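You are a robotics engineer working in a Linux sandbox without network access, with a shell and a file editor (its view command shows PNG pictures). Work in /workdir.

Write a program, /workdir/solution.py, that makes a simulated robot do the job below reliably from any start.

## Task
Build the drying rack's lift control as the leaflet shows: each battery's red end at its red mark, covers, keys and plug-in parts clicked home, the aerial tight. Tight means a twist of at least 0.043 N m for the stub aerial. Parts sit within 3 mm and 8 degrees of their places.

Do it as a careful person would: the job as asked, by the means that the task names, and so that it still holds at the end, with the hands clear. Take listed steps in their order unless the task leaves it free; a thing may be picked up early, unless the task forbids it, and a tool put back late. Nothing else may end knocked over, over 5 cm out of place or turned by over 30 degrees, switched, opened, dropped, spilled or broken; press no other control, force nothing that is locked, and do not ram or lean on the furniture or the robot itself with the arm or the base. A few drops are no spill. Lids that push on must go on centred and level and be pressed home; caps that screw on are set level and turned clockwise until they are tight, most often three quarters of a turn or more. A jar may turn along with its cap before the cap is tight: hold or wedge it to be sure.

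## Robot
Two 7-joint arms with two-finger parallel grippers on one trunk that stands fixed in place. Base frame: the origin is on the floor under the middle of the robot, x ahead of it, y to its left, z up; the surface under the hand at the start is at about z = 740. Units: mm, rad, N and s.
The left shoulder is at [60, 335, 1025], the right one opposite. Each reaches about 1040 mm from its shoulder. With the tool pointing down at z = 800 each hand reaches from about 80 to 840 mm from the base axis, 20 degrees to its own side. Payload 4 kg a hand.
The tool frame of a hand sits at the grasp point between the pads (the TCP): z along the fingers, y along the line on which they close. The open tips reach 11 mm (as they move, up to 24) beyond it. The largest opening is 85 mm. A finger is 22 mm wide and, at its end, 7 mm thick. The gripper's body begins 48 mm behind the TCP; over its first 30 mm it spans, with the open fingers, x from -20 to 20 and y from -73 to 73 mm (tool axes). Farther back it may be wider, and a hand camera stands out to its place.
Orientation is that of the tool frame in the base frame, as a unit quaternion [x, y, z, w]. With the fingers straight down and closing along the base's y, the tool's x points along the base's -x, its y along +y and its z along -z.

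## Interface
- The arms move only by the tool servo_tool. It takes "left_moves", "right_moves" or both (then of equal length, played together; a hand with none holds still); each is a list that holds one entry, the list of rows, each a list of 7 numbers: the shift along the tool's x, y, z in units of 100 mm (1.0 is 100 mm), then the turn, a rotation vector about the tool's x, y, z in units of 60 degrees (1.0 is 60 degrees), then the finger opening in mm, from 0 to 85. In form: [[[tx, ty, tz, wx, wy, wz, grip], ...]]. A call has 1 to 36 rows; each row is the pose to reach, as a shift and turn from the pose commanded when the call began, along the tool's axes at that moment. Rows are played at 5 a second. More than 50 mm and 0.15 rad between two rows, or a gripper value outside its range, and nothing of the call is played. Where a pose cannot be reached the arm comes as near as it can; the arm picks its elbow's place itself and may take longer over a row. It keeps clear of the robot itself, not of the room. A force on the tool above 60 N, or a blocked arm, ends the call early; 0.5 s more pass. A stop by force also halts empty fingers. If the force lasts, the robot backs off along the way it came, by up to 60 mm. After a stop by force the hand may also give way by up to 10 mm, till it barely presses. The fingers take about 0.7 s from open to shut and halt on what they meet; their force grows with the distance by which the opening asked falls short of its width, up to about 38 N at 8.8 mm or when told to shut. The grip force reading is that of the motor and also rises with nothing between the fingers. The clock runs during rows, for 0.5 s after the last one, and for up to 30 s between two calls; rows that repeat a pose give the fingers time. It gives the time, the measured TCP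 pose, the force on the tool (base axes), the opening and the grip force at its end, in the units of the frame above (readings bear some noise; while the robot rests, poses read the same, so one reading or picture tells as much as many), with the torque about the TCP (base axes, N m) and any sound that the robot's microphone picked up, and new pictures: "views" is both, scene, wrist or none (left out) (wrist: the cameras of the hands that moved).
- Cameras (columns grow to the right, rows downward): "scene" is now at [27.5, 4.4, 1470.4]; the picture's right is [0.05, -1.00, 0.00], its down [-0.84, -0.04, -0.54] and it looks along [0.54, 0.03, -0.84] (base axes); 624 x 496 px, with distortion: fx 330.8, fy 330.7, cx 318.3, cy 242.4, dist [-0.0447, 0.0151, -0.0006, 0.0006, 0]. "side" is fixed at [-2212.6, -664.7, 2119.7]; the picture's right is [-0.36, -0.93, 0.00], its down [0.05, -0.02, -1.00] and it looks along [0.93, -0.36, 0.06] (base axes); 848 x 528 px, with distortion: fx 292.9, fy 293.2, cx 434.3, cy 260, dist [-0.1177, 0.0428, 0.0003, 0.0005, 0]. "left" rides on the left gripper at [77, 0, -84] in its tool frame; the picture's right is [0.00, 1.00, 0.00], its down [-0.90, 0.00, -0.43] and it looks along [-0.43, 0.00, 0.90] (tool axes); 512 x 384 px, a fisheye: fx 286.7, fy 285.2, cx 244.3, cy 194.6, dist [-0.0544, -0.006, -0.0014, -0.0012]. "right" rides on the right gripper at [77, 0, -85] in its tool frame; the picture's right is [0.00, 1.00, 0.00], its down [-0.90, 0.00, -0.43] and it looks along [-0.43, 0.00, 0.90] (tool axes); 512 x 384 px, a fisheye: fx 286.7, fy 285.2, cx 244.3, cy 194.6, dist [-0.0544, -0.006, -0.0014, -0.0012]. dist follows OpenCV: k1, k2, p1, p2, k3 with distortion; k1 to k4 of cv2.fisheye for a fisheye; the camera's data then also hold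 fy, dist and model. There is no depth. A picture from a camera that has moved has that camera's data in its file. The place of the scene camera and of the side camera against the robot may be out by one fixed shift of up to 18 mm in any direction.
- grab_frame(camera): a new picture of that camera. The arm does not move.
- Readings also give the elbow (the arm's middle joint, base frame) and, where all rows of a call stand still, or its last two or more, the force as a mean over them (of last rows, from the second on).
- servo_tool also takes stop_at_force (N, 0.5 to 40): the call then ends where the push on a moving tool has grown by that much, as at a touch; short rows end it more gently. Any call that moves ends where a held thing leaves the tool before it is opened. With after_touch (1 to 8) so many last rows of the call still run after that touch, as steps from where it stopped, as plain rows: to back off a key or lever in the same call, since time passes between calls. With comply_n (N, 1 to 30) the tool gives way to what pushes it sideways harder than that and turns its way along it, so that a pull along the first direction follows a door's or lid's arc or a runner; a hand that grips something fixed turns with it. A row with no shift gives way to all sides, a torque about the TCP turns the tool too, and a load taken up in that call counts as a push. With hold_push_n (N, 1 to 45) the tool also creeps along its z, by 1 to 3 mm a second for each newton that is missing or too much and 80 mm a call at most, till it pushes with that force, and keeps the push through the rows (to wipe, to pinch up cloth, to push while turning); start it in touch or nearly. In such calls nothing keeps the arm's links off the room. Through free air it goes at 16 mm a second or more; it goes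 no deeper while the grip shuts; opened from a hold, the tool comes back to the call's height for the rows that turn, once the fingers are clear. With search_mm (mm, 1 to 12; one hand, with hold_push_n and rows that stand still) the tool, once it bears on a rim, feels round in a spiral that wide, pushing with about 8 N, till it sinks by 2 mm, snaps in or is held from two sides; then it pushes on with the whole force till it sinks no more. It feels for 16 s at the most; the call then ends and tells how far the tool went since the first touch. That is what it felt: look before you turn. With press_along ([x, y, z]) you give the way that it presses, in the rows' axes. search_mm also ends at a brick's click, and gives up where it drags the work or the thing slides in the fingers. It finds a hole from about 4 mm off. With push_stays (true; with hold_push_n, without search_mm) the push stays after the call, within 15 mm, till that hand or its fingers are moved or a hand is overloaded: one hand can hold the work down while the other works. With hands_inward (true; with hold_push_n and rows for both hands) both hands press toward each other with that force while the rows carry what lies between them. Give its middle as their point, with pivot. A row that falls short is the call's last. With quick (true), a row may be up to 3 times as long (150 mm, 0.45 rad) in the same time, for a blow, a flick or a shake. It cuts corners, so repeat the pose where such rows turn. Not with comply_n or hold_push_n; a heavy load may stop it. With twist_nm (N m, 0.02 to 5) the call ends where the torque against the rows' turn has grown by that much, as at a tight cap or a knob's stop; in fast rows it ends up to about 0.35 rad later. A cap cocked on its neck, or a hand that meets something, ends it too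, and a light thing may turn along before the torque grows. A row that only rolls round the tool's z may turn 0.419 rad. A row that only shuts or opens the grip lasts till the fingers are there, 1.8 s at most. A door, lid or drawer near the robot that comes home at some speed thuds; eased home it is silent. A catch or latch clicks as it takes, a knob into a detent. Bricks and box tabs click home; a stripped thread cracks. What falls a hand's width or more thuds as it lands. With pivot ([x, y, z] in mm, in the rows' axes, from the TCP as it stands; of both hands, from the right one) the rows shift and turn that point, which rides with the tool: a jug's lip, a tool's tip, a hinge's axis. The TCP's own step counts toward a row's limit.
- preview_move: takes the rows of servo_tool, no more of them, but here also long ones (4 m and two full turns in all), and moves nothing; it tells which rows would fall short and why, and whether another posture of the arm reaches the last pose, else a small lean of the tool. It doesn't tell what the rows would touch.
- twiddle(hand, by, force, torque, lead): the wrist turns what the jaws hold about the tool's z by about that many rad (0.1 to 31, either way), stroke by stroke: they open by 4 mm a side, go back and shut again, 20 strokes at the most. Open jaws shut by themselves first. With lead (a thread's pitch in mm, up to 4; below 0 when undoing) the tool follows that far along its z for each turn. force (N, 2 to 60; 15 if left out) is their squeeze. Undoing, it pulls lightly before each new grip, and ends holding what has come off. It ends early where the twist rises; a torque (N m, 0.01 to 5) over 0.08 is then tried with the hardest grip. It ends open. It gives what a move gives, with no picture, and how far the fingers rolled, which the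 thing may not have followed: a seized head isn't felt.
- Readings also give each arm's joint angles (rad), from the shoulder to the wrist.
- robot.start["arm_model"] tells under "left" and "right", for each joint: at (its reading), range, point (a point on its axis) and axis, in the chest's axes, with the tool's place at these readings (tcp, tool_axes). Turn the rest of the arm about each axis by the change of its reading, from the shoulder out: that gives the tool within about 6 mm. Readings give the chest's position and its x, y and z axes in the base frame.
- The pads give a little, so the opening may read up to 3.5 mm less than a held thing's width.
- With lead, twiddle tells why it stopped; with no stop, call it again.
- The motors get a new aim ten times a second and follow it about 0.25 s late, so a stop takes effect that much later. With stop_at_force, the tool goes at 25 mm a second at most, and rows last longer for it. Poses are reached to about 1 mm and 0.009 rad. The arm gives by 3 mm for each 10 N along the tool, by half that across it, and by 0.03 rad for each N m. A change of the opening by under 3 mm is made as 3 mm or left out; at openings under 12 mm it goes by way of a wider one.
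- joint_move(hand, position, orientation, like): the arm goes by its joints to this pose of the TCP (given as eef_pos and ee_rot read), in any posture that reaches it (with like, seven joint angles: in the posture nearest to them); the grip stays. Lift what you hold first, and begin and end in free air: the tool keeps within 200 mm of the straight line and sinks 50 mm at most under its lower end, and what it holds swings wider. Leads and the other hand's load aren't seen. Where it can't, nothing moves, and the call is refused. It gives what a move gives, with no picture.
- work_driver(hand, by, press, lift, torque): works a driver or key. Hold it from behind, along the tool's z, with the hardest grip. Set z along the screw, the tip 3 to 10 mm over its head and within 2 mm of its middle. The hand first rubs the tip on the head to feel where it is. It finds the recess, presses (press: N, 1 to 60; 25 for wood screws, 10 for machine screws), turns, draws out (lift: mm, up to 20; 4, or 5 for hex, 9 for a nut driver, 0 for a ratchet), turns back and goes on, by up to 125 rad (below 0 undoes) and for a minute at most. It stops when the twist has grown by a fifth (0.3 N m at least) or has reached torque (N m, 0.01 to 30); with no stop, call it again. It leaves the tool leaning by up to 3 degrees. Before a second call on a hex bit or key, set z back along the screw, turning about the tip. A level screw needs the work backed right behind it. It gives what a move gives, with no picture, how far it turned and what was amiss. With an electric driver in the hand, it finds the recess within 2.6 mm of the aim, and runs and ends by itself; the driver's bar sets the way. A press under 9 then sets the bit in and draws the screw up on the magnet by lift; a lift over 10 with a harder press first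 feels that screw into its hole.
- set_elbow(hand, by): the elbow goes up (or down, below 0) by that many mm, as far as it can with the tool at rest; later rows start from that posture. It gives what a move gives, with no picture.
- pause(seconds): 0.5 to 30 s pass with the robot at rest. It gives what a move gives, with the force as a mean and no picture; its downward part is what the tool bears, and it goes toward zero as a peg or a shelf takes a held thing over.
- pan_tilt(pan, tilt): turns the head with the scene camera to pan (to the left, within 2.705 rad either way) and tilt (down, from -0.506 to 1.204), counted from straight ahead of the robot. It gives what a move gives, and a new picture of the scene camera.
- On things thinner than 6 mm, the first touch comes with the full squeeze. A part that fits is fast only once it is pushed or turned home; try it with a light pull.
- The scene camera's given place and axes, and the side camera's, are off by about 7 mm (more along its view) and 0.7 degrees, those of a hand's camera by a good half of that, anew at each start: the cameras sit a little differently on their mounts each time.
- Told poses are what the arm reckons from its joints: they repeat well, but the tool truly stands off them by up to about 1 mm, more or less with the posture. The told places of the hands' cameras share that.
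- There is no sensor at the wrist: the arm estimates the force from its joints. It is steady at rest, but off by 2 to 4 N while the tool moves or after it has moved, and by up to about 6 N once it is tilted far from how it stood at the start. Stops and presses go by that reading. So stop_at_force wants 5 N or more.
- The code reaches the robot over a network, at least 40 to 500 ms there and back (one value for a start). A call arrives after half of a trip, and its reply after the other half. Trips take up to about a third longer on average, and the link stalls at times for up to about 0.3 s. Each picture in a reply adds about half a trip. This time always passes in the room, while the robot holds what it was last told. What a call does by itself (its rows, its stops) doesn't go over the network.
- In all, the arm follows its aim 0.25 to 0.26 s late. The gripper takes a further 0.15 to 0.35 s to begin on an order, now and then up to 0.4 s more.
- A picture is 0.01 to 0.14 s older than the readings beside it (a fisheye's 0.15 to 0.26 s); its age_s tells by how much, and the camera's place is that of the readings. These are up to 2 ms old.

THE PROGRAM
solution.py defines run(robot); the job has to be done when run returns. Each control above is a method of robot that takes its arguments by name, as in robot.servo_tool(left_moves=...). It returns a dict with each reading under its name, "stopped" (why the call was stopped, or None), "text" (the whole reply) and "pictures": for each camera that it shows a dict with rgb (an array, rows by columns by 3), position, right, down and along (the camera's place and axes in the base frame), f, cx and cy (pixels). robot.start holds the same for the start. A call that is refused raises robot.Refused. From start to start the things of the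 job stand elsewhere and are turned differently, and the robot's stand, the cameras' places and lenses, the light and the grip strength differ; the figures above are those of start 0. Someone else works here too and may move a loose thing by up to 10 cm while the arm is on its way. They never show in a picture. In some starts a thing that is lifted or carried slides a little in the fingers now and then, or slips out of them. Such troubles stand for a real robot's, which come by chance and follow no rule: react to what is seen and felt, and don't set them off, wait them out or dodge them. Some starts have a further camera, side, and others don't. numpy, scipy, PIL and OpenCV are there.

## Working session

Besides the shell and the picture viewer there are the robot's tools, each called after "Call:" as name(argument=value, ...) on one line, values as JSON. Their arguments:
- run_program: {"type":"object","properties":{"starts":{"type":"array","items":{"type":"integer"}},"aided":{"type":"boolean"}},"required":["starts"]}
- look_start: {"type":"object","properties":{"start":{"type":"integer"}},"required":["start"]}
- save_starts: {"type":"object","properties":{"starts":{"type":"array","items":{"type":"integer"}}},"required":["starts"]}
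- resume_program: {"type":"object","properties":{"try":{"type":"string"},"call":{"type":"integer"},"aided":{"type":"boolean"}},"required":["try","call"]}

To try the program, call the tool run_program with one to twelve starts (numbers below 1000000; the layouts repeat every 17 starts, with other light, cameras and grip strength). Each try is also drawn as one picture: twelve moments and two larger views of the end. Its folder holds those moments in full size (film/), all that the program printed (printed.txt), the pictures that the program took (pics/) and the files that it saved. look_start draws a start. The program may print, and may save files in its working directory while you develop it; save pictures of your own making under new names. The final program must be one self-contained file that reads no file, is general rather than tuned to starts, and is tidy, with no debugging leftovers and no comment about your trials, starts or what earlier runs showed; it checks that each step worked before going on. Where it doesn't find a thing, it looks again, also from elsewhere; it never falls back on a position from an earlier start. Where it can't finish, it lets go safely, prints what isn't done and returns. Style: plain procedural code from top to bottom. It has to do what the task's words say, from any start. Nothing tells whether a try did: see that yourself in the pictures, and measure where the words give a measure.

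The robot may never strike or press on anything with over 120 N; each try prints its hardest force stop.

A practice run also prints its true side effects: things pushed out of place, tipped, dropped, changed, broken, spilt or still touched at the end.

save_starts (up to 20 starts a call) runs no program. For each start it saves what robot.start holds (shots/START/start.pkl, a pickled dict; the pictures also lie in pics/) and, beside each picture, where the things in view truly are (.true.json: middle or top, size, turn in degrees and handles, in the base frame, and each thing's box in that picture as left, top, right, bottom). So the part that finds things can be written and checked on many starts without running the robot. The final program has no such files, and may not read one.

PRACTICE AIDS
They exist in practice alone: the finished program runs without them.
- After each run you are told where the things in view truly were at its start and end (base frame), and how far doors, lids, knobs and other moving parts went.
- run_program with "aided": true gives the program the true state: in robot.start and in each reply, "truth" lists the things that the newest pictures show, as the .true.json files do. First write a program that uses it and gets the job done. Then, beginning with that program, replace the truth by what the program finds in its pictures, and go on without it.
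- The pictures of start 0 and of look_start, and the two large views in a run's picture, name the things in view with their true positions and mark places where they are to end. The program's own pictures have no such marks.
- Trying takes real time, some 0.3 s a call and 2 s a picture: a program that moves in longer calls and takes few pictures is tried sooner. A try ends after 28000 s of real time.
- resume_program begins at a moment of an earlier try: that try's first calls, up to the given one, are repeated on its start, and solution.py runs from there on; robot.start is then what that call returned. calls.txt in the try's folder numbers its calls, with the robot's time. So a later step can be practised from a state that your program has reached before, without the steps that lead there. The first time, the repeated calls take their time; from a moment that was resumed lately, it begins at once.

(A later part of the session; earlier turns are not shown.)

```bash
cd /workdir; cat src/g_find.py
```

```text
# ---------------------------------------------------------------- finding the parts

CELL = 2.0


def align(views):
    """Rough camera mounts: those with which the pictures agree best about what lies on the table."""
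    points = lattice(S.desk, np.arange(S.ends[0] + 10, S.ends[1] - 10, 4), np.arange(10, S.foot - 20, 4), 9)
    x, spread = np.zeros(12), np.array([4, 4, 4, 0.4, 0.4, 0.4] * 2)
    seen = np.array([cv2.erode(np.uint8(spread_out(view, [], points)[1]), np.ones((7, 7)))
                     & (norm(points - camera(view)[:3, 3], axis=2) < 350) for view in views])

    def misses(x, images):
        S.mount = {hand: nudge(d) for hand, d in zip(HANDS, (x * spread).reshape(2, 6))}
        values = np.array([sample(image, project(view, np.eye(4), points)) for view, image in zip(views, images)])
        return np.r_[(values - (values * seen).sum(0) / np.maximum(seen.sum(0), 1))[seen > 0], x]

    for blur in (8, 8, 5, 5, 3, 3, 2):
        images = [cv2.GaussianBlur(view.odds["table"], (0, 0), blur) for view in views]
        miss = misses(x, images)
        J = np.array([(misses(x + dx, images) - miss) / 0.2 for dx in 0.2 * np.eye(12)]).T
        x -= np.linalg.lstsq(J, miss, rcond=None)[0]
    misses(x, images)


def calibrate(views, things):
    """Exact camera mounts from the edges of things that lie flat, and of the fingers."""
    before = dict(S.mount)
    pairs = [(view, k) for k, item in enumerate(things) for view in views_of(views, item.T)]
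    fingers = [(SimpleNamespace(**{**vars(view), "screens": []}), finger_faces(view.opening), view.tool) for view in views]

    def scene(x, more):
        S.mount = {hand: before[hand] @ nudge(d) for hand, d in zip(HANDS, x[:12].reshape(2, 6))}
        frames = [flat(*item.T[:2, 3] + [dx, dy], S.table, yaw) @ frame(axes=item.T[:3, :3])
                  for item, (dx, dy, yaw) in zip(things, x[12:].reshape(-1, 3))]
        return [(view, things[k].model, frames[k]) for view, k in pairs] + more

    spread = [6, 6, 6, 1, 1, 1] * 2 + [4, 4, 4] * len(things)
    x, _ = adjust(lambda x: scene(x, []), spread, (6, 5, 4, 3, 2))
    x, _ = adjust(lambda x: scene(x, fingers), spread, (5, 4, 3, 2), x)
    scene(x, fingers)


def views_of(views, T):
    """The nearest of the views that show the place."""
    views = [view for view in views if in_picture(view, project(view, T, np.zeros(3)))]
    away = [norm(camera(view)[:3, 3] - T[:3, 3]) for view in views]
    return [view for view, d in zip(views, away) if d < min(away) + 110]


def grown(mask, cells):
    return cv2.dilate(np.uint8(mask), cv2.getStructuringElement(cv2.MORPH_ELLIPSE, (2 * round(cells) + 1,) * 2)) > 0


def paint(pieces, eye, radius, cell):
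    """Masks by colour of the pieces, as the eye sees them against the plane z = 0, and of a ring around them."""
    half = int((radius + 8) / cell)
    image = np.zeros((2 * half + 1,) * 2, np.uint8)
    for p in sorted(pieces, key=lambda p: p.V[:, 2].max() + 0.01 * (not p.solid)):
        if p.colour and (p.solid or p.N[0] @ (eye - p.V[0]) > 0):
            xy = eye[:2] + (p.V[:, :2] - eye[:2]) * eye[2] / (eye[2] - p.V[:, 2:])
            hull = cv2.convexHull(np.int32(16 * (xy / cell + half)))
            cv2.fillConvexPoly(image, hull, list(COLOURS).index(p.colour), shift=4)
    masks = {colour: image == k for k, colour in enumerate(COLOURS) if k and (image == k).any()}
    return {**masks, "ring": grown(image, 6 / cell) & ~grown(image, 2 / cell)}


def with_ring(maps, item):
    """Adds how well each place would do for the ring: best is the table, worst the thing's own colour."""
    return {**maps, "ring": 0.3 * maps["table"] + 0.7 * (1 - maps[item.pieces[0].colour])}


def blend(means, masks):
    """One score from 0 to 1, out of how well each mask was met."""
    weights = {colour: masks[colour].sum() ** 0.5 for colour in means if colour != "ring"}
    body = sum(w * np.log(np.maximum(means[colour], 0) + 0.03) for colour, w in weights.items())
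    return np.exp(body / sum(weights.values())) * means["ring"] ** 2


def plan_view(views, points):
    """The colours' odds at the points, most of all from the views that look straight down on them."""
    total, weights = 0, 1e-6
    for view in views:
        values, seen = spread_out(view, view.odds.values(), points)
        weight = seen * np.maximum(unit(camera(view)[:3, 3] - points)[..., 2], 0) ** 10
        total, weights = total + values * weight, weights + weight
    return dict(zip(COLOURS, np.float32(total / weights)))


def likeness(views, item, T):
    """How well the views show the thing's colours at this frame, from 0 to 1."""
    base = frame(apply(T, PARTS[item.kind].centre))
    pieces = placed(item.pieces, inv(base) @ T)
    radius = 1.2 * max(norm(p.V, axis=1).max() for p in pieces)
    sums, counts = {}, {}
    for view in views:
        masks = paint(pieces, camera(view)[:3, 3] - base[:3, 3], radius, 1.0)
        steps = np.arange(len(masks["ring"])) - len(masks["ring"]) // 2
        values, seen = spread_out(view, view.odds.values(), lattice(base, steps, steps))
        maps = with_ring(dict(zip(COLOURS, values)), item)
        for colour, mask in masks.items():
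            if (mask & seen).any():
                sums[colour] = sums.get(colour, 0) + maps[colour][mask & seen].sum()
                counts[colour] = counts.get(colour, 0) + (mask & seen).sum()
    if "ring" not in sums or len(sums) < 2:
        return 0.0
    return blend({colour: sums[colour] / counts[colour] for colour in sums}, counts)


def resting(kind, axes):
    """The frame of a part that lies on z = 0 with these axes, over the origin."""
    p = PARTS[kind]
    return frame(-axes @ p.centre * [1, 1, 0] - UP * min((piece.V @ axes[2]).min() for piece in p.pieces), axes)


def matches(item, maps, points):
    """For each way that the thing can lie, the places where its look from above fits the maps best."""
    found, maps = [], with_ring(maps, item)
    for axes in PARTS[item.kind].lies:
        T = resting(item.kind, axes)
        radius = max(norm(p.V[:, :2], axis=1).max() for p in placed(item.pieces, T))
        best, turned = np.zeros((2, *points.shape[:2]))
        ways = max(len(PARTS[item.kind].seats), 1) if axes[2, 2] == 1 else 1
        for yaw in range(0, 360 // ways, 15 if radius < 50 else 6):
            masks = paint(placed(item.pieces, flat(0, 0, 0, yaw) @ T), UP * 1e5, radius, CELL)
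            score = blend({c: cv2.filter2D(maps[c], -1, np.float32(m / m.sum())) for c, m in masks.items()}, masks)
            best, turned = np.maximum(best, score), np.where(score > best, yaw, turned)
        for _ in range(3):
            k = np.unravel_index(best.argmax(), best.shape)
            found.append((best[k], flat(*points[k][:2], S.table, turned[k] + heading(S.desk[:, 0])) @ T))
            best[norm(points - points[k], axis=2) < radius + 4] = 0
    return [T for score, T in found if score > max(0.15, 0.6 * max(score for score, _ in found))]


def settle(views, item, T, perched=False):
    """Fits the thing near T, at the same height and tilt unless it is perched.  Returns a score and its frame."""
    views = views_of(views, T)
    if not views:
        return 0.0, T
    if perched:
        T, share = fit(views, item.model, T, [4, 4, 5, 6, 6, 6], (10, 8, 6, 4, 3, 2, 2))
    else:
        T, share = fit(views, item.model, T, [4, 4, 0.05, 0.02, 0.02, 6])
    return share * likeness(views, item, T), T


def perch(views, item, score, T, guesses=()):
    """Tries whether the thing leans or lies on something, rather than flat as at T."""
    fits, centre = [(score, T)], apply(T, PARTS[item.kind].centre)
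    leans = [s * 11 * axis for s in (-1, 1) for axis in T[:3, :3].T if abs(axis[2]) < 0.5]
    guesses = [*guesses] + [frame((*centre[:2], S.table + 3)) @ resting(item.kind, tilted(lean) @ T[:3, :3])
                            for lean in [(0, 0, 0)] + (leans if score < 0.5 else [])]
    for guess in guesses:
        better, found = settle(views, item, guess, True)
        if better > 1.15 * score and apply(found, PARTS[item.kind].centre)[2] > centre[2] + 2.5:
            fits.append((better, found))
    return max(fits, key=lambda found: found[0])


def footprint(item, points, margin):
    corners = np.vstack([p.V for p in placed(item.pieces, item.T)])
    hull = cv2.convexHull(np.int32(np.round(apply(inv(S.desk), corners - points[0, 0] + S.desk[:3, 3])[:, :2] / CELL)))
    return grown(cv2.fillConvexPoly(np.zeros(points.shape[:2], np.uint8), hull, 1), margin / CELL)


def runs(row):
    """Where each stretch of true values begins and ends."""
    return np.flatnonzero(np.diff(np.r_[0, row, 0])).reshape(-1, 2)


def find_leaflets(views):
    """Finds over which spans of the table the leaflets stand."""
    xs, sheet = np.arange(*S.ends, 2), S.desk @ frame((0, S.foot, 0), turn("x", 67))
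    covered = plan_view(views, lattice(sheet, xs, np.arange(16, 48, 4)))["table"].mean(0) < 0.4
    covered = cv2.morphologyEx(np.uint8(covered)[None], cv2.MORPH_OPEN, np.ones((1, 61)))[0]
    S.leaflets = backdrop([(xs[a] - 6, xs[b - 1] + 6) for a, b in runs(covered)])


def map_clutter(maps, points):
    """Boxes over all else: low ones for the beige rests and what peeps from under a part, the others with their tops at z = 0."""
    x, y, _ = apply(inv(S.desk), points).transpose(2, 0, 1)
    inside = (x > S.ends[0] + 12) & (x < S.ends[1] - 12) & (y > 12) & (sum(maps.values()) > 0.3)
    rests = inside & (maps["beige"] > np.maximum(maps["table"], 0.5)) & (y < S.foot + 40)
    other = inside & (maps["table"] < 0.5) & ~grown(rests, 1) & (y < S.foot - 12)
    near = np.any([footprint(item, points, 16) for item in S.things], 0)

    def boxes(mask, cells, low, high):
        mask = cv2.morphologyEx(np.uint8(mask), cv2.MORPH_OPEN, np.ones((cells, cells)))
        return placed([box((x[0, a] + x[0, b - 1]) / 2, at, CELL * (b - a), 2 * CELL, low, high)
                       for row, at in zip(mask[::2], y[::2, 0]) for a, b in runs(row)], S.desk)

    S.rests, S.clutter = boxes(rests, 2, 0, 7.5) + boxes(other & near, 3, 0, 10), boxes(other & ~near, 3, -100, 0)


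def locate(views, kinds):
    """Finds the shell and these loose parts, the large ones first, and maps all else that is in the way."""
    points = lattice(S.desk, np.arange(S.ends[0] - 20, S.ends[1], CELL), np.arange(-10, S.wall, CELL), 10)
    views = [SimpleNamespace(**{**vars(view), "screens": view.screens + S.leaflets}) for view in views]
    maps = plan_view(views, points)
    S.things = []
    for item in [S.shell] + [thing(kind) for kind in sorted(kinds, key=lambda kind: -PARTS[kind].size.prod())]:
        found = [settle(views, item, T) for T in matches(item, maps, points)] or [(0, np.eye(4))]
        doubts = [1 if item is S.shell else 1 + (norm(T[:3, 3] - S.shell.T[:3, 3]) / 600) ** 4 for _, T in found]
        (score, T), doubt = max(zip(found, doubts), key=lambda pair: pair[0][0] / pair[1])
        if 0 < score < 0.7 and item is not S.shell:
            score, T = perch(views, item, score, T)
        log("  locate", item.kind, "%.2f" % score, d6(T))  #D
        if score / doubt > 0.12:
            item.T = T
            S.things.append(item)
            taken = footprint(item, points, 4)
            for colour in maps:
                maps[colour][taken] = 0.8 * (colour == "table")
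        elif item is S.shell:
            raise Trouble("the shell is not to be seen")
    map_clutter(maps, points)


def feel_table():
    """Touches a bare spot of the table near the shell with the finger tips, for its exact height."""
    blocks, balls = obstacles(), hand_balls(0)
    ways = [(strain(hand, T) + worry(gap(balls, T, blocks) - 10) + cost + (hand != S.hand), hand, T)
            for spot, cost in islice(bare_spots(S.shell, blocks, 12), 5) for hand in HANDS
            for T in (frame(spot + UP * tip(0), tool_axes(yaw)) for yaw in range(0, 360, 45))]
    _, hand, T = min(ways, key=lambda way: way[0])
    use(hand)
    travel(hand, raised(T, 14), grip=0)
    S.table += lower(hand, raised(T, -25), 10, step=1.5) - 25
    log("table", hand, S.table)  #D
    move(hand, raised(T, HOVER), step=12)


def first_look():
    """Finds the table, calibrates the cameras on the large parts and then finds all the parts."""
    first = draw_back()
    find_desk(first)
    views = tour()
    align(views)
    locate(views, ("plate", "cover"))
    if LOG: pickle.dump(dict(first=pack(first), views=pack(views), truths=[S.robot.start.get("truth") or []] + S.robot.truths, reply={k: v for k, v in S.reply.items() if k != "pictures"}), open("survey.pkl", "wb"))  #D
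    feel_table()
    calibrate(views, S.things)
    find_desk(first + views)
    find_leaflets(views)
    locate(views, S.todo)


def dimple(views, T):
    """How much darker the middle of a key's lower face looks than its rim; undecided if no view shows that face."""
    steps = np.arange(-6, 6.1, 1.5)
    ring = np.maximum(*np.abs(np.meshgrid(steps, steps)))
    total, weights = 0.12 * 0.02, 0.02
    for view in views:
        (light,), seen = spread_out(view, [np.log(view.image.sum(2) + 10)], lattice(T, steps, steps))
        weight = seen.all() * max(unit(T[:3, 3] - camera(view)[:3, 3]) @ T[:3, 2], 0) ** 3
        total, weights = total + weight * (np.median(light[ring == 4.5]) - light[ring < 2].mean()), weights + weight
    return total / weights


def socket_down(views, item):
    """A key's frame, or that frame turned over, whichever has the socket in its lower face."""
    over = item.T @ frame(UP * PARTS[item.kind].high[2], turn("x", 180))
    log("  dimple", item.kind, "%.2f %.2f" % (dimple(views, item.T), dimple(views, over)))  #D
    return max(item.T, over, key=lambda T: dimple(views, T))


def inspect(item):
    """Looks at the thing from two sides, close by, and fits it anew."""
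    along = item.T[:3, 2 if abs(item.T[2, 2]) < 0.7 else 0]
    slant = along * [1, 1, 0] * (1.1 if item.kind in SOCKETED and not upright(item) else 0.5)
    views = []
    for wish in (slant - UP, -slant - UP):
        hand, T = vantage(centre_of(item), 145 + PARTS[item.kind].size.max() / 4, lambda ray, roll: between(ray, wish) / 2.5)
        if hand:
            views.append(look_from(hand, T))
            views[-1].screens += S.leaflets
    guesses = [on_bare_table(item.kind, item.T)]
    if item.kind in SOCKETED:
        guesses += [flat(*centre_of(item)[:2], S.table, heading(along) + yaw) @ resting(item.kind, axes)
                    for axes in PARTS[item.kind].lies for yaw in (0, 90)]
    score, T = perch(views, item, *max((refit(views, item, T) for T in guesses), key=lambda found: found[0]), [item.T])
    show("inspect", views, item, T, score)  #D
    if score < 0.08:
        raise Trouble("the %s is not where it was" % item.kind)
    item.T = T
    if item.kind in SOCKETED:
        item.T = socket_down(views, item)


def refit(views, item, T):
    """Fits the thing at T, or a little beside it if that is clearly better."""
    first = settle(views, item, T)
    others = [settle(views, item, frame(step * S.desk[:3, k]) @ T) for step in (-3.5, 3.5) for k in (0, 1)]
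    best = max(others, key=lambda found: found[0])
    return best if best[0] > 1.2 * first[0] else first


def relocate(views, item, limit):
    """Fits the thing anew just before it is touched; it may be off by so much.  A flat view only confirms it."""
    score, T = refit(views, item, item.T)
    show("relocate", views, item, T, score)  #D
    steep = between(camera(views[-1])[:3, 3] - centre_of(item), UP) < 55
    if score < 0.08 or norm(apply(T, PARTS[item.kind].centre) - centre_of(item)) > limit + 3 * (not steep):
        raise Trouble("the %s is not where it was" % item.kind)
    item.T = T if steep else item.T
```

```bash
cd /workdir; cat src/a_geom.py src/b_parts.py src/c_vision.py
```

```text
"""Builds the lift control of the drying rack as its leaflet shows.

Frames are 4 x 4 matrices, lengths mm, angles degrees.  Things are found with
the hand cameras and located by fitting the edges of small solid models.
"""
from functools import cache
from heapq import heappop, heappush
from itertools import cycle, islice, product
from types import SimpleNamespace

import cv2
import numpy as np
from numpy.linalg import inv, norm
from scipy.spatial.transform import Rotation

HANDS = ("left", "right")
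SIDE = {"left": 1, "right": -1}
UP = np.array([0.0, 0.0, 1.0])
DOWN = np.diag([-1.0, 1.0, -1.0])
S = SimpleNamespace()


class Trouble(Exception):
    """A step did not work."""


# ---------------------------------------------------------------- geometry

def unit(v):
    return v / np.maximum(norm(v, axis=-1, keepdims=True), 1e-9)


def wrap(angle, period=360):
    return (angle + period / 2) % period - period / 2


def turn(axis, angle):
    c, s = np.cos(np.radians(angle)), np.sin(np.radians(angle))
    return np.roll(np.array([[1, 0, 0], [0, c, -s], [0, s, c]]), "xyz".index(axis), (0, 1))


def frame(place=(0, 0, 0), axes=np.eye(3)):
    T = np.eye(4)
    T[:3, 3], T[:3, :3] = place, axes
    return T


def flat(x, y, z, yaw=0):
    return frame((x, y, z), turn("z", yaw))


def tilted(vector):
    """The axes after a turn by this rotation vector."""
    return cv2.Rodrigues(np.radians(vector, dtype=float))[0]


def nudge(d):
    """The frame of a shift and a rotation vector."""
    return frame(d[:3], tilted(d[3:]))


def rotvec(R):
    return Rotation.from_matrix(R).as_rotvec(degrees=True)


def apply(T, points):
    return points @ T[:3, :3].T + T[:3, 3]


def raised(T, dz):
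    return frame(UP * dz) @ T


def heading(v):
    return np.degrees(np.arctan2(v[1], v[0]))


def between(a, b):
    return np.degrees(np.arccos(np.clip(unit(a) @ unit(b), -1, 1)))


def swing(a, b):
    """The shortest turn that takes direction a to b, as a rotation vector."""
    return unit(np.cross(a, b)) * between(a, b)


def rect(x, y, a, b):
    return np.array([x, y]) + np.array([[-a, -b], [a, -b], [a, b], [-a, b]]) / 2


def disc(x, y, d):
    t = np.arange(20) * np.pi / 10
    return np.array([x, y]) + 0.503 * d * np.stack([np.cos(t), np.sin(t)], 1)


def solid(low, high, z0, z1, colour):
    """A convex piece between two outlines: corners, face normals and edges."""
    n = len(low)
    V = np.vstack([np.c_[low, np.full(n, z0)], np.c_[high, np.full(n, z1)]]).astype(float)
    i, j = np.arange(n), (np.arange(n) + 1) % n
    N = np.vstack([unit(np.cross(V[j] - V[i], V[i + n] - V[i])), -UP, UP])
    lines = [line for a, b in zip(i, j)
             for line in ((a, b, a, n, False), (a + n, b + n, a, n + 1, False), (b, b + n, a, b, n > 8))]
    return SimpleNamespace(V=V, N=N, lines=lines, colour=colour, solid=True, round=n > 8,
                           middle=frame((V.min(0) + V.max(0)) / 2), halves=np.ptp(V, axis=0) / 2)


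def box(x, y, a, b, z0, z1, colour=None):
    return solid(rect(x, y, a, b), rect(x, y, a, b), z0, z1, colour)


def rod(x, y, d, z0, z1, colour=None, top=None):
    return solid(disc(x, y, d), disc(x, y, top or d), z0, z1, colour)


def mark(outline, z, colour=None, facing=1):
    """A flat patch on a surface."""
    n = len(outline)
    return SimpleNamespace(V=np.c_[outline, np.full(n, z)], N=facing * UP[None], colour=colour, solid=False,
                           middle=np.eye(4), lines=[(a, (a + 1) % n, 0, 0, False) for a in range(n)])


def placed(pieces, T):
    return [SimpleNamespace(**{**vars(p), "V": apply(T, p.V), "N": p.N @ T[:3, :3].T, "middle": T @ p.middle})
            for p in pieces]


def model(pieces, step=1.5):
    """Points along the edges of the pieces, with their direction and the normals on either side."""
    rows = []
    for p in pieces:
        for a, b, f, g, smooth in p.lines:
            d = p.V[b] - p.V[a]
            n = max(1, int(norm(d) / step + 0.137))
            t = (np.arange(n)[:, None] + 0.5) / n
            rows.append(np.c_[p.V[a] + t * d, np.tile(np.r_[unit(d), p.N[f], p.N[g], smooth], (n, 1))])
    M = np.vstack(rows)
    return SimpleNamespace(pieces=pieces, P=M[:, :3], along=M[:, 3:6], N1=M[:, 6:9], N2=M[:, 9:12],
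                           smooth=M[:, 12] > 0)


def hidden(pieces, eye, points):
    """Which points lie behind one of the pieces, seen from the eye."""
    out, rays = np.zeros(len(points), bool), (points - eye).T.copy()
    for p in pieces:
        if p.solid:
            room = (p.N @ p.V.T).max(1) - 0.08 - p.N @ eye
            rate = p.N @ rays
            t = room[:, None] / np.where(rate == 0, 1e-9, rate)
            out |= np.where(rate < 0, t, 0).max(0) < np.minimum(np.where(rate >= 0, t, 1).min(0), 0.9975)
    return out


def visible(m, eye):
    """The indices of the model's edge points that the eye sees."""
    ray = unit(eye - m.P)
    a, b = (m.N1 * ray).sum(1), (m.N2 * ray).sum(1)
    i = np.flatnonzero(np.where(m.smooth, (a > 0) != (b > 0), np.maximum(a, b) > 0.02))
    return i[~hidden(m.pieces, eye, m.P[i])]


# ---------------------------------------------------------------- the parts
# Each part's z points up as it is built in, from its lower face.  A battery's
# z runs from its middle to its red end.

BAY_X, SLOT_Y = -65.5, 12.5
KEY_X, KEY_Y = {"green": -36, "red": -12, "blue": 12, "yellow": 36}, -11.5
BOARD_X = 35.5


def shell_pieces():
    floor = box(0, 0, 200, 58, 0, 4, "grey")
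    floor.lines = []
    pieces = [floor, box(-30.2, 0, 2.8, 52, 4, 10, "grey")]
    for k in (-1, 1):
        y = k * SLOT_Y
        pieces += [box(0, k * 27.5, 200, 3, 0, 10, "grey"), box(k * 98.5, 0, 3, 52, 0, 10, "grey")]
        for j in (-1, 1):
            pieces += [box(BAY_X + j * 27.1, y, 1.8, 7.7, 4, 17, "grey"),
                       box(BAY_X + j * 14.1, y, 5.7, 20, 4, 8, "grey"),
                       mark(rect(BAY_X + j * 5.05, y, 10.1, 13.1), 4.3, "red" if j == k else "white")]
            pieces += [box(BAY_X + j * 17.1, y + i * 9.1, 5.7, 2.8, 4, 15.3, "grey") for i in (-1, 1)]
    for x, y in ((-56.2, 16.6), (-56.2, -16.6), (56.2, -16.6)):
        pieces += [rod(BOARD_X + x, y, 9, 4, 10, "grey"), rod(BOARD_X + x, y, 4.1, 10, 16.1, "grey")]
    return pieces + [rod(BOARD_X + 56.2, 16.6, 9, 4, 10, "grey"), rod(BOARD_X, 0, 9, 4, 10, "grey")]


def board_pieces():
    pieces = [box(0, 0, 122, 49, 0, 3, "green")]
    for x in KEY_X.values():
        pieces += [box(x, KEY_Y, 9.8, 9.8, 3, 7.8, "black"), box(x, KEY_Y, 4.5, 4.5, 7.8, 16.1, "white")]
    pieces += [mark(disc(x, y, 5.3), 3) for x, y in ((-56.2, 16.6), (-56.2, -16.6), (56.2, -16.6))]
    pieces += [rod(x, 12.5, 2.8, 3, 7) for x in (-17, 1, 21)]
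    return pieces + [rod(-40, 12.5, 9.8, 3, 15.8, "yellow"), rod(-40, 12.5, 6, 15.8, 24.5, "yellow"),
                     rod(47, 12.5, 11, 3, 11), rod(47, 12.5, 5.6, 11, 24.7)]


def plate_pieces():
    pieces = [box(0, 0, 129.8, 58, 0, 17.5, "white"),
              mark(disc(-40, 12.5, 12.2), 17.5, "black"), mark(disc(47, 12.5, 8.8), 17.5, "black")]
    for colour, x in KEY_X.items():
        pieces += [mark(rect(x, KEY_Y, 18, 18), 17.5, "black"), mark(rect(x, -24.5, 15.5, 4.2), 17.5, colour)]
    return pieces


def part(pieces, seats=(), lows=(), entry=0.0, centre=None, tilts=(0,)):
    """seats: its frames in the shell; lows: finger tip heights over its lower side;
    entry: the height over the seat at which it meets its pins; tilts: the ways it can lie."""
    corners, body = np.vstack([p.V for p in pieces]), pieces[0].V
    size = np.ptp(body, axis=0)
    return SimpleNamespace(pieces=pieces, model=model(pieces, 2.5 if size.max() > 60 else 1.2), seats=seats,
                           lows=lows, entry=entry, round=len(body) > 8, size=size, body=body,
                           centre=body.mean(0) if centre is None else np.array(centre),
                           low=corners.min(0), high=corners.max(0), lies=[turn("y", tilt) for tilt in tilts])


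def seats(x, y, z, ways):
    return [flat(x, y, z, yaw) for yaw in np.arange(ways) * 360 / ways]


PARTS = {
    "shell": part(shell_pieces()),
    "battery": part([rod(0, 0, 13.8, -24.7, 8.7, "black"), rod(0, 0, 13.8, 8.7, 24.7, "red")],
                    [flat(BAY_X, SLOT_Y * k, 15, 90 - 90 * k) @ frame(axes=turn("x", spin) @ turn("y", 90))
                     for k in (1, -1) for spin in (0, -12, 12)], (4.5,), 8.5, (0, 0, 0), (90,)),
    "board": part(board_pieces(), seats(BOARD_X, 0, 10, 1), (-0.6,), 6),
    "radio": part([box(0, 0, 29.6, 13.8, 0, 9.4, "purple"), mark(rect(0, 0, 15.9, 9.9), 9.4, "white")],
                  seats(BOARD_X - 8, 12.5, 13, 2), (2.5,), 6),
    "buzzer": part([rod(0, 0, 13.9, 0, 7.7, "black"), rod(0, 0, 13.9, 7.7, 9.9, "black", 11.6), mark(disc(0, 0, 2.4), 9.9)],
                   seats(BOARD_X + 21, 12.5, 13, 12), (2.5,), 6),
    "cover": part([box(0, 0, 69, 58, 0, 17.5, "white")], seats(BAY_X, 0, 10, 2), (6,), 7),
    "plate": part(plate_pieces(), seats(BOARD_X - 0.2, 0, 10, 1), (6,), 10),
    "aerial": part([rod(0, 0, 18.2, 0, 16.5, "grey"), rod(0, 0, 18.2, 16.5, 22.3, "grey", 9.8),
                    rod(0, 0, 9.8, 22.3, 45.5, "grey", 8.5), rod(0, 0, 8.5, 45.5, 48.6, "grey", 4.5)],
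                   seats(BOARD_X - 40, 12.5, 28, 12), (3,), 8, (0, 0, 10.5), (99, 0)),
    "wheel": part([rod(0, 0, 19.8, 0, 13.4, "black"), rod(0, 0, 19.8, 13.4, 14.4, "black", 18)],
                  seats(BOARD_X + 47, 12.5, 28, 12), (4,), 7, (0, 0, 7.2), (0, 90)),
    **{colour: part([box(0, 0, 15.8, 15.8, 0, 20.8, colour), mark(rect(0, 0, 5.1, 5.1), 0, "black", -1)],
                    seats(BOARD_X + x, KEY_Y, 18, 4), (2.5, 7, 11.5), 9, tilts=(90, 0)) for colour, x in KEY_X.items()},
}
SOCKETED = ("wheel", *KEY_X)
ORDER = ("battery", "battery", "board", "buzzer", "radio", "cover", "plate", "aerial", "wheel",
         "green", "yellow", "red", "blue")


def thing(kind, T=None):
    return SimpleNamespace(kind=kind, T=T, pieces=PARTS[kind].pieces, model=PARTS[kind].model)


def centre_of(item):
    return apply(item.T, PARTS[item.kind].centre)


# ---------------------------------------------------------------- pictures

# Each colour runs from its dull to its glossy look (see hues), and has a width.
COLOURS = {
    "table": ((0, 0, -0.25), (0, 0, 0.05), 0.03),
    "beige": ((0.16, 0.08, 0.1), (0.16, 0.08, 0.5), 0.025),
    "white": ((0.11, 0.11, 0.2), (0.14, 0.13, 1.1), 0.04),
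    "grey": ((0.07, 0.19, -0.6), (0.08, 0.2, -0.05), 0.035),
    "black": ((0.03, 0.05, -1.5), (0.1, 0.16, -0.55), 0.05),
    "red": ((1.3, 0.06, -0.8), (0.5, 0.12, 0.05), 0.09),
    "green": ((-0.55, -0.42, -0.9), (-0.17, -0.11, -0.15), 0.06),
    "blue": ((-0.38, 0.7, -0.7), (-0.07, 0.36, 0.1), 0.08),
    "yellow": ((0.28, -1.15, -0.5), (0.17, -0.3, 0.4), 0.08),
    "orange": ((0.95, -0.75, -0.6), (0.55, -0.35, 0.1), 0.08),
    "purple": ((0.44, 0.76, -0.5), (0.21, 0.37, 0), 0.06),
}


def tip(opening):
    """How far the finger tips reach beyond the grasp point."""
    return np.sqrt(57.15 ** 2 - (opening / 2 - 5) ** 2) - 32.7


def finger_pieces(opening):
    z = tip(opening)
    return [piece for s in (-1, 1) for piece in (box(0, s * (opening / 2 + 3.4), 23.5, 8.5, z - 40, z + 1),
                                                 box(0, s * (opening / 2 + 11), 22, 12, z - 60, z - 5))]


def finger_faces(opening):
    """The light sides of the two finger tips, which face the camera."""
    faces = [mark(rect(19.8 - tip(opening), s * (opening / 2 + 4.5), 34.5, 5.2), 10.5) for s in (-1, 1)]
    return model(placed(faces, frame(axes=turn("y", 90))), 1.0)


def table_tint(logs):
    """The two colour ratios of the light green top, which is the commonest green thing in view."""
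    tints = logs[logs[..., 2] > 4, :2]
    green, level = -tints.mean(1), 0.1
    for _ in range(8):
        level = (np.percentile(green, 10) + np.median(green[green >= min(level, green.max())])) / 2
    return np.median(tints[green >= level], 0)


def hues(hand, image):
    """Per pixel the logarithms of red / green, blue / green and brightness, less those of the table nearby."""
    r, g, b = np.log(image + 4).transpose(2, 0, 1)
    logs = np.dstack([r - g, b - g, (r + g + b) / 3])
    smooth = cv2.blur(logs, (5, 5))
    if hand not in S.tint:
        S.tint[hand] = table_tint(smooth)
    tint = S.tint[hand]
    for reach in (0.07, 0.05):
        bare = (norm(smooth[..., :2] - tint, axis=2) < reach) & (smooth[..., 2] > 3.6)
        tint = np.median(smooth[bare, :2], 0) if bare.any() else tint
    bare = cv2.erode(bare.astype(np.float32), np.ones((5, 5)))[..., None] + 1e-6
    small = cv2.resize(np.dstack([logs * bare, bare]), None, fx=0.25, fy=0.25, interpolation=cv2.INTER_AREA)
    near = sum(cv2.GaussianBlur(small, (0, 0), width) * weight for width, weight in ((2.5, 1), (8, 0.02), (30, 0.0004)))
    return logs - cv2.resize(near[..., :3] / near[..., 3:], logs.shape[1::-1])


def odds(values):
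    """Per pixel and colour, from 0 to 1, how well that colour fits."""
    fits = []
    for dull, glossy, width in COLOURS.values():
        scale = np.float32([1 / width, 1 / width, 0.3 / width])
        line, off = np.float32(np.subtract(glossy, dull)) * scale, (values - np.float32(dull)) * scale
        off -= np.clip(off @ line / (line @ line), 0, 1)[..., None] * line
        fits.append(1 / (1 + off ** 2 @ np.float32([0.5, 0.5, 0.5])) ** 2)
    fits = dict(zip(COLOURS, fits / np.maximum(np.max(fits, 0), 0.05)))
    return {**fits, "black": np.maximum(fits["black"], 0.6 * fits["grey"]), "grey": np.maximum(fits["grey"], 0.5 * fits["black"])}


def make_view(hand, picture, tool, opening):
    axes = Rotation.from_matrix(np.array([picture[k] for k in ("right", "down", "along")]).T).as_matrix()
    image = cv2.GaussianBlur(picture["rgb"].astype(np.float32), (0, 0), 0.6)
    return SimpleNamespace(hand=hand, picture=picture, told=frame(picture["position"], axes), tool=tool, opening=opening,
                           image=image, odds=odds(hues(hand, image)), screens=placed(finger_pieces(opening), tool))


def camera(view):
    return view.told @ S.mount[view.hand]


def project(view, T, points):
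    """Pixels of points that are given in the frame T."""
    c, p = apply(inv(camera(view)) @ T, points), view.picture
    r = np.hypot(c[..., 0], c[..., 1])
    angle = np.arctan2(r, c[..., 2])
    scale = angle * np.polyval([*p["dist"][::-1], 1], angle ** 2) / np.maximum(r, 1e-9)
    return np.stack([p["cx"] + p["f"] * c[..., 0] * scale, p["cy"] + p["fy"] * c[..., 1] * scale], -1)


def sample(image, uv, mode=cv2.INTER_CUBIC):
    return cv2.remap(image, uv.astype(np.float32), None, mode, borderMode=cv2.BORDER_REPLICATE)


def in_picture(view, uv):
    h, w = view.image.shape[:2]
    centred = np.abs(uv - [w / 2, h / 2])
    return (centred[..., 0] < w / 2 - 6) & (centred[..., 1] < h / 2 - 6) & (norm(centred, axis=-1) < 270)


def outline(view, m, T):
    """The model's edge points that the view shows: their indices, pixels and normals."""
    eye = camera(view)[:3, 3]
    i = visible(m, apply(inv(T), eye))
    i = i[~hidden(view.screens, eye, apply(T, m.P[i]))]
    i = i[in_picture(view, project(view, T, m.P[i]))]
    uv = project(view, T, m.P[i])
    return i, uv, unit(project(view, T, m.P[i] + 0.2 * m.along[i]) - uv)[:, ::-1] * [1, -1]


def find_edges(view, m, T, reach):
    """For each edge point the image edge within reach pixels, with the normal and a weight."""
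    i, uv, n = outline(view, m, T)
    if len(i) == 0:
        return i, uv, n, np.zeros(0)
    s = np.arange(-reach - 1, reach + 1.01, 0.5)
    line = uv[:, None] + s[:, None] * n[:, None]
    profile = sum(sample(view.image, line + k * (n[:, None, ::-1] * [1, -1])) for k in (-1.2, 0, 1.2)) / 3
    slope = norm(profile[:, 2:] - profile[:, :-2], axis=2)
    before, at, after, s = slope[:, :-2], slope[:, 1:-1], slope[:, 2:], s[2:-2]
    peak = (at >= after) & (at > before)
    k = np.arange(len(i)), np.argmax(peak * np.sqrt(at) * np.exp(-(s / reach) ** 2), 1)
    a, b, c = before[k], at[k], after[k]
    offset = s[k[1]] + 0.25 * np.clip((a - c) / np.minimum(a - 2 * b + c, -1e-6), -2, 2)
    return i, uv + offset[:, None] * n, n, peak[k] * b ** 2 / (b ** 2 + 100)


def adjust(scene, spread, reaches, x=None):
    """Fits unknowns x, known to about their spread; scene(x) lists (view, model, frame).

    Returns x and the share of edge points that found their edge.
    """
    x, prior = np.zeros(len(spread)) if x is None else x, np.diag(1 / np.array(spread, float) ** 2)
    for reach in reaches:
        found = [find_edges(view, m, T, reach) for view, m, T in scene(x)]
        weight = np.concatenate([f[3] for f in found])
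        misses = [np.concatenate([((project(view, T, m.P[i]) - uv) * n).sum(1)
                                  for (view, m, T), (i, uv, n, _) in zip(scene(x + dx), found)])
                  for dx in np.vstack([0 * x, 1e-3 * np.eye(len(x))])]
        J, step = (np.array(misses[1:]) - misses[0]).T / 1e-3, 0 * x
        for _ in range(8):
            miss = misses[0] + J @ step
            JW = J.T * weight / (1 + (miss / max(0.6, reach / 5)) ** 2)
            step = -np.linalg.solve(JW @ J + prior, JW @ misses[0] + prior @ x)
        x = x + step
    return x, (weight * (np.abs(miss) < 1)).sum() / max(len(miss), 1)


def fit(views, m, T, spread, reaches=(8, 6, 4, 3, 2), axes=np.eye(3)):
    """The frame near T at which the model matches; spread is for shifts and turns along the axes."""
    centre = frame(apply(T, m.P.mean(0)), axes)
    local = inv(centre) @ T
    x, share = adjust(lambda x: [(view, m, centre @ nudge(x) @ local) for view in views], spread, reaches)
    return centre @ nudge(x) @ local, share
```

```bash
cd /workdir; cat src/z_debug.py; cat dev/sol.py dev/lg.sh dev/t33.py; ls dev
```

```text
# ---- development only
import pickle, time
np.set_printoptions(precision=2, suppress=True, linewidth=170)
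LOG = open("log.txt", "a") if __name__ != "sol" else None
def log(*a):
    if LOG: print(*a, file=LOG, flush=True)
    else: print(*a)
def say(*a):
    print(*a)
    if LOG: log(*a)
def d6(T): return np.r_[T[:3, 3], rotvec(T[:3, :3])]
def overlay(view, items, centre, wmm=80, W=400, H=400, gamma=.65):
    C = camera(view); c = np.array(centre, float); a = c - C[:3, 3]; d = norm(a); a /= d
    r = unit(C[:3, 0] - a * (C[:3, 0] @ a)); dn = np.cross(a, r)
    u, w = np.meshgrid((np.arange(W) - W / 2) * wmm / W, (np.arange(H) - H / 2) * wmm / W)
    im = sample(view.picture["rgb"][..., ::-1].copy(), project(view, np.eye(4), c + u[..., None] * r + w[..., None] * dn))
    im = (255 * (im / 255.) ** gamma).astype(np.uint8)
    for k, (m, T) in enumerate(items):
        P = apply(T, m.P[outline(view, m, T)[0]]) - C[:3, 3]
        for x, y in np.stack([P @ r, P @ dn], 1) * (d / (P @ a))[:, None] * W / wmm + [W / 2, H / 2]:
            if abs(x) < 1e4 and abs(y) < 1e4: cv2.circle(im, (int(x * 16), int(y * 16)), 14, [(0, 255, 255), (255, 0, 255), (255, 255, 0)][k % 3], -1, cv2.LINE_AA, 4)
    return im
def grid(ims, n):
    ims = list(ims)
    while len(ims) % n: ims.append(ims[0] * 0)
    return np.vstack([np.hstack(ims[i:i + n]) for i in range(0, len(ims), n)])
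def keep(name, view, **more):
    pickle.dump(dict(pic=view.picture, hand=view.hand, tool=view.tool, grip=view.opening, mount=S.mount[view.hand], **more), open(name + ".pkl", "wb"))
def loadv(f, hand=None):
    d = pickle.load(open(f, "rb"))
    v = make_view(d.get("hand", hand), d["pic"], d["tool"] if "tool" in d else frame(*d["pose"]), d["grip"]); v.d = d; v.name = f
    return v
def odd_lines(r):
    return [l[:150] for l in r["text"].split("\n") if not l.startswith(("clock", "left_", "right_", "chest", "head pan", "left joints allow", "right joints allow", "hardest", "stops so far"))]
def state(hand, tag=""):
    r = S.reply
    say(tag, S.tool[hand][:3, 3], "off", S.tool[hand][:3, 3] - S.aim[hand][:3, 3], "F", r[hand + "_contact_force"], "M", r[hand + "_moment"], "g", opening(hand), r[hand + "_finger_force"], [l[:12] if l.startswith("stopped") else l for l in odd_lines(r)])
class Spy:
    def __init__(self, robot): self.robot = robot; self.start = robot.start; self.Refused = robot.Refused; self.n = 0; self.truths = []; self.truth = None
    def __getattr__(self, name):
        def call(**k):
            r = getattr(self.robot, name)(**k); self.n += 1
            if r.get("truth"): self.truth = r["truth"]; self.truths.append(r["truth"])
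            h = "left" if "left_moves" in k else "right" if "right_moves" in k else k.get("hand")
            brief = {a: b for a, b in k.items() if not a.endswith("_moves") and a != "views"}
            if h and h + "_eef_pos" in r:
                log("  #%d" % self.n, name[:5], h[0], len(k[h + "_moves"][0]) if name == "servo_tool" else "", brief or "", r[h + "_eef_pos"], "F", r[h + "_contact_force"], "g", r[h + "_grip_width"], "el", [round(x) for x in r[h + "_elbow"]], "q", np.round(r[h + "_joint angles"], 1), *odd_lines(r))
            else: log("  #%d" % self.n, name, brief)
            return r
        return call
TRUE_KIND = {"control back shell": "shell", "battery": "battery", "circuit board": "board", "radio module": "radio", "buzzer": "buzzer", "control face plate": "plate",
             "battery cover": "cover", "dimmer wheel": "wheel", "stub aerial": "aerial", **{c + " key cap": c for c in KEY_X}}
def true_frame(t):
    kind = TRUE_KIND[t["name"]]; c = np.array(t["centre"], float)
    if kind == "battery": return frame(c, turn("z", t["yaw"]) @ turn("y", 90))
    R = turn("z", t["yaw"]) @ turn("y", t["tilt"] if t["tilt"] > 45 else 0)
    h = PARTS[kind].high[2]
    return frame(c - R[:, 2] * h / 2, R)

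def from_truth(truth):
    S.table = 740.; S.things = []; S.fixtures = []; S.taken = []; S.hand = None; S.held = None; seen = set()
    for t in truth:
        key = (t["name"], tuple(t["centre"]))
        if key in seen: continue
        seen.add(key)
        if t["name"] in TRUE_KIND:
            it = thing(TRUE_KIND[t["name"]], true_frame(t)); S.things.append(it)
            if it.kind == "shell": S.shell = it
        elif t["name"] == "control leaflet":
            F = flat(*t["centre"][:2], 740, t["yaw"]); S.desk = F @ frame((0, -63 - 290, 0)); S.wall = 290 + 126; S.ends = (-260, 600)
            S.fixtures += placed([box(0, 47, 2000, 106, 0, 330)], F @ frame((0, -63, 0), turn("x", -23))) + placed([box(0, 205, 3000, 300, -500, 1500)], F)
        elif "leaflet" not in t["name"]:
            S.fixtures += placed([box(0, 0, *t["size"][:2], -t["size"][2] / 2, t["size"][2] / 2)], flat(*t["centre"], t["yaw"]))
    for it in S.things:
        if it.kind != "battery" and it.T[2, 2] > .99 and abs(it.T[2, 3] - 740) < 1.5: it.T[2, 3] = 740

def dump(name="state"):
    d = {k: v for k, v in vars(S).items() if k != "robot"}
    d["reply"] = {k: v for k, v in d["reply"].items() if k != "pictures"}
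    pickle.dump(d, open(name + ".pkl", "wb"))
def restore(f):
    vars(S).update(pickle.load(open(f, "rb")))

def pack(views): return [dict(hand=v.hand, picture=v.picture, tool=v.tool, opening=v.opening) for v in views]
def unpack(L): return [make_view(**d) for d in L]

def true_error(item, T):
    L = [t for t in (S.robot.truth or []) if TRUE_KIND.get(t["name"]) == item.kind]
    if not L: return ""
    p = PARTS[item.kind]; c = apply(T, (p.low + p.high) / 2); t = min(L, key=lambda t: norm(c - t["centre"]))
    return "ERR %s tilt %s" % (np.round(c - t["centre"], 1), t["tilt"])
def show(tag, views, item, T, score, before=None):
    before = item.T if before is None else before; c = PARTS[item.kind].centre
    R = views[0].tool[:3, :3] if tag == "hold" else np.eye(3)
    log(" ", tag, item.kind, "%.2f" % score, "shift", (apply(T, c) - apply(before, c)) @ R, "turn", rotvec(T[:3, :3] @ before[:3, :3].T) @ R, "z %.1f" % (T[2, 3] - S.table), true_error(item, T))
    if not views or not LOG: return
    name = "%03d_%s_%s" % (S.robot.n, tag, item.kind)
    cv2.imwrite(name + ".jpg", grid([overlay(v, [(item.model, T)], apply(T, c), max(70, PARTS[item.kind].size.max() * 1.3), 400, 320) for v in views], len(views)))
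    pickle.dump(dict(views=pack(views), screens=[v.screens for v in views], kind=item.kind, T=T, before=before, mount=S.mount, tint=S.tint, table=S.table, truth=S.robot.truth, todo=S.todo, taken=S.taken), open(name + ".pkl", "wb"))
def mark_step():
    log("STEP", S.todo[0], S.robot.n); dump("state%02d" % (len(ORDER) - len(S.todo)))
_run = run
def run(robot):
    t0 = time.process_time()
    try: _run(Spy(robot))
    finally: dump(); say("calls", S.robot.n, "clock", S.reply["clock"], "cpu %.0f" % (time.process_time() - t0))
import glob as _g
for _f in sorted(_g.glob('/workdir/src/[a-w]_*.py'))+['/workdir/src/z_debug.py']: exec(compile(open(_f).read(),_f,'exec'))
import glob, json, sys
S.mount={h:np.eye(4) for h in HANDS}
S.clicks=0; S.load=None; S.leaflets=[]
class _R: n=0; truth=None
S.robot=_R
S.rests=[];S.clutter=[];S.tall=90
#!/bin/bash
# lg.sh run from to : log lines between two patterns, without calls
f=/workdir/runs/$1/log.txt; sed -n "/$2/,/${3:-NOTHING}/p" $f | grep -v '^  #' | grep -v '  locate\|  slide\|  lag' | cut -c1-${4:-150}
from sol import *
import sol
restore('../runs/030_start2/state.pkl')
def fake(hand,poses,grip=None): print('ok',len(poses))
sol.steer=fake
try: park('right')
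except Trouble as e:
        tb=sys.exc_info()[2]
        while tb.tb_next: tb=tb.tb_next
        L=tb.tb_frame.f_locals
        for P in [S.aim[L['hand']]]+L['best'][1][::3]: a=posture(L['hand'],P); print('     ',P[:3,3].round(),'gap %.0f ease %.1f'%(gap(L['balls'],P,L['blocks']),ease(L['hand'],P)),'spare %.0f span %.0f ahead %.0f flex %.0f roll %.0f'%(a.spare,a.span,a.ahead,a.flex,a.roll),off_wall([a.elbow,a.wrist]).round())
cal1.py
cal2.py
cal3.py
cal4.py
cal5.py
cal_all.pkl
cat.py
dbg.py
e1.py
e2.py
e3.py
e4.py
e5.py
e6.py
ed.py
fix0.pkl
fk.py
hues.pkl
lg.sh
lib0.py
m2.py
m3.py
m4.py
m_board.py
m_shell.py
m_small.py
meas.py
meas2.py
mont.py
show.py
sol.py
st0.pkl
st12.pkl
st18.pkl
st19.pkl
st21.pkl
st23.pkl
st24.pkl
st25.pkl
st26.pkl
st27.pkl
st28.pkl
st3.pkl
st30.pkl
st31.pkl
st32.pkl
st33.pkl
st5.pkl
sv.py
t1.py
t10.py
t11.py
t12.py
t13.py
t14.py
t15.py
t16.py
t17.py
t18.py
t19.py
t2.py
t20.py
t21.py
t22.py
t23.py
t24.py
t25.py
t26.py
t27.py
t28.py
t29.py
t3.py
t30.py
t31.py
t32.py
t33.py
t4.py
t5.py
t6.py
t7.py
t8.py
t9.py
und.py
vis.py
```

```bash
cd /workdir; grep -n "STEP\|TROUBLE" runs/032_start5/log.txt | head -20; awk '/STEP battery/{n++} n==2' runs/032_start5/log.txt | sed -n '1,400p' | grep -n "lag\|engage\|hold\|relocate\|stop_at_force" | cut -c1-200 | head -50
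```

```text
107:STEP battery 70
162:STEP battery 107
255:TROUBLE the left hand did not get there
263:TROUBLE the left hand did not get there
270:TROUBLE the left hand did not get there
277:TROUBLE the left hand did not get there
284:TROUBLE the left hand did not get there
291:TROUBLE the left hand did not get there
298:TROUBLE the left hand did not get there
305:TROUBLE the left hand did not get there
26:  relocate battery 0.50 shift [-0.01  0.45 -0.  ] turn [-0.   0.  -0.4] z 10.3 ERR [-0.2  0.5 -1.1] tilt 0
28:  #126 servo l 6 {'stop_at_force': 12} [378.3, 131.5, 766.6] F [-0.6, 0.7, 0.4] g 62.4 el [298, 248, 1362] q [ 0.4  0.6 -0.3  2.1  0.4  0.4  1.3]
32:  hold battery 0.64 shift [-1.05  0.33  0.  ] turn [-0.03 -0.1   0.06] z 10.3 ERR [ 0.5  1.3 -1.1] tilt 0
41:  hold battery 0.75 shift [ 0.61 -0.1  -0.  ] turn [-0.31  0.08  0.36] z 44.8 ERR [-0.7  1.8 -0.7] tilt 12
42:  relocate shell 0.54 shift [ 0.68 -0.37  0.04] turn [-0.01 -0.    0.07] z 0.0 ERR [-0.6  0.3  0.1] tilt 0
44:  lag [ 0.09  0.13 -0.97 -0.48  0.08 -0.39]
45:  #136 servo l 13 {'stop_at_force': 8} [501.3, 37.7, 778.4] F [-0.8, 2.7, 2.2] g 50.8 el [324, 156, 1303] q [ 0.6  0.9 -0.2  1.5  0.5  0.9  1.1] stopped in row 7 (left hand): the force on the tool 
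46:  engage battery [0. 0.] [ 0.97 -0.53  7.18] 0
49:  lag [ 0.84  0.36 -0.31 -0.47  0.07 -0.29]
50:  #139 servo l 13 {'stop_at_force': 8} [501.4, 37.7, 778.5] F [1.2, 1.7, 1.2] g 50.8 el [324, 157, 1303] q [ 0.6  0.8 -0.2  1.5  0.5  0.9  1.1] stopped in row 7 (left hand): the force on the tool c
51:  engage battery [0. 0.] [ 1.07 -0.53  7.28] 0
54:  lag [ 0.79  0.8  -0.72 -0.58  0.02 -0.38]
55:  #142 servo l 13 {'stop_at_force': 8} [501.1, 38.4, 779.0] F [0.1, 0.4, 1.3] g 50.8 el [322, 156, 1305] q [ 0.6  0.8 -0.2  1.5  0.5  0.8  1.1] stopped in row 7 (left hand): the force on the tool c
56:  engage battery [0. 0.] [0.77 0.17 7.78] 0
59:  lag [ 1.43  1.14 -0.98 -0.9   0.36 -0.35]
60:  #145 servo l 13 {'stop_at_force': 8} [501.4, 38.3, 778.8] F [-0.5, 1.7, 1.1] g 50.8 el [322, 156, 1304] q [ 0.6  0.8 -0.2  1.5  0.5  0.8  1.1] stopped in row 7 (left hand): the force on the tool 
61:  engage battery [-0.25  0.  ] [1.07 0.07 7.58] 0
68:  hold battery 0.79 shift [-0.6   0.08 -0.  ] turn [ 0.02  0.08 -0.03] z 45.5 ERR [-0.6  1.6 -0.9] tilt 12
69:  relocate shell 0.53 shift [-0.13  0.45  0.06] turn [-0.01 -0.    0.02] z 0.1 ERR [-0.7  0.8  0.1] tilt 0
71:  lag [ 1.59  1.2  -1.25 -1.13  0.33 -0.83]
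72:  #151 servo l 13 {'stop_at_force': 8} [501.7, 38.8, 779.1] F [-1.3, 1.5, 1.5] g 50.8 el [322, 157, 1305] q [ 0.6  0.8 -0.2  1.5  0.5  0.8  1.1] stopped in row 7 (left hand): the force on the tool 
73:  engage battery [-0.25  0.  ] [1.75 0.7  7.95] 0
76:  lag [ 3.13  2.43 -1.04 -1.54  0.62 -0.63]
77:  #154 servo l 13 {'stop_at_force': 8} [503.0, 39.0, 779.7] F [-0.4, 1.8, 0.8] g 50.8 el [321, 157, 1306] q [ 0.6  0.8 -0.2  1.5  0.5  0.8  1.1] stopped in row 6 (left hand): the force on the tool 
78:  engage battery [-0.25  0.  ] [3.05 0.9  8.55] 0
81:  lag [ 5.48  3.   -1.02 -2.16  0.69 -1.08]
82:  #157 servo l 14 {'stop_at_force': 8} [505.2, 40.4, 779.3] F [-0.8, 1.3, 1.7] g 50.8 el [320, 158, 1307] q [ 0.6  0.8 -0.2  1.6  0.5  0.8  1. ] stopped in row 7 (left hand): the force on the tool 
83:  engage battery [-0.25  0.  ] [5.25 2.3  8.15] 0
86:  lag [ 8.07  4.94 -2.18 -3.32  1.25 -1.57]
87:  #160 servo l 14 {'stop_at_force': 8} [507.2, 41.9, 779.1] F [-0.1, 2.1, 0.8] g 50.8 el [321, 159, 1307] q [ 0.6  0.8 -0.2  1.6  0.5  0.8  1.1] stopped in row 8 (left hand): the force on the tool 
88:  engage battery [-0.25  0.  ] [7.25 3.8  7.95] 0
```

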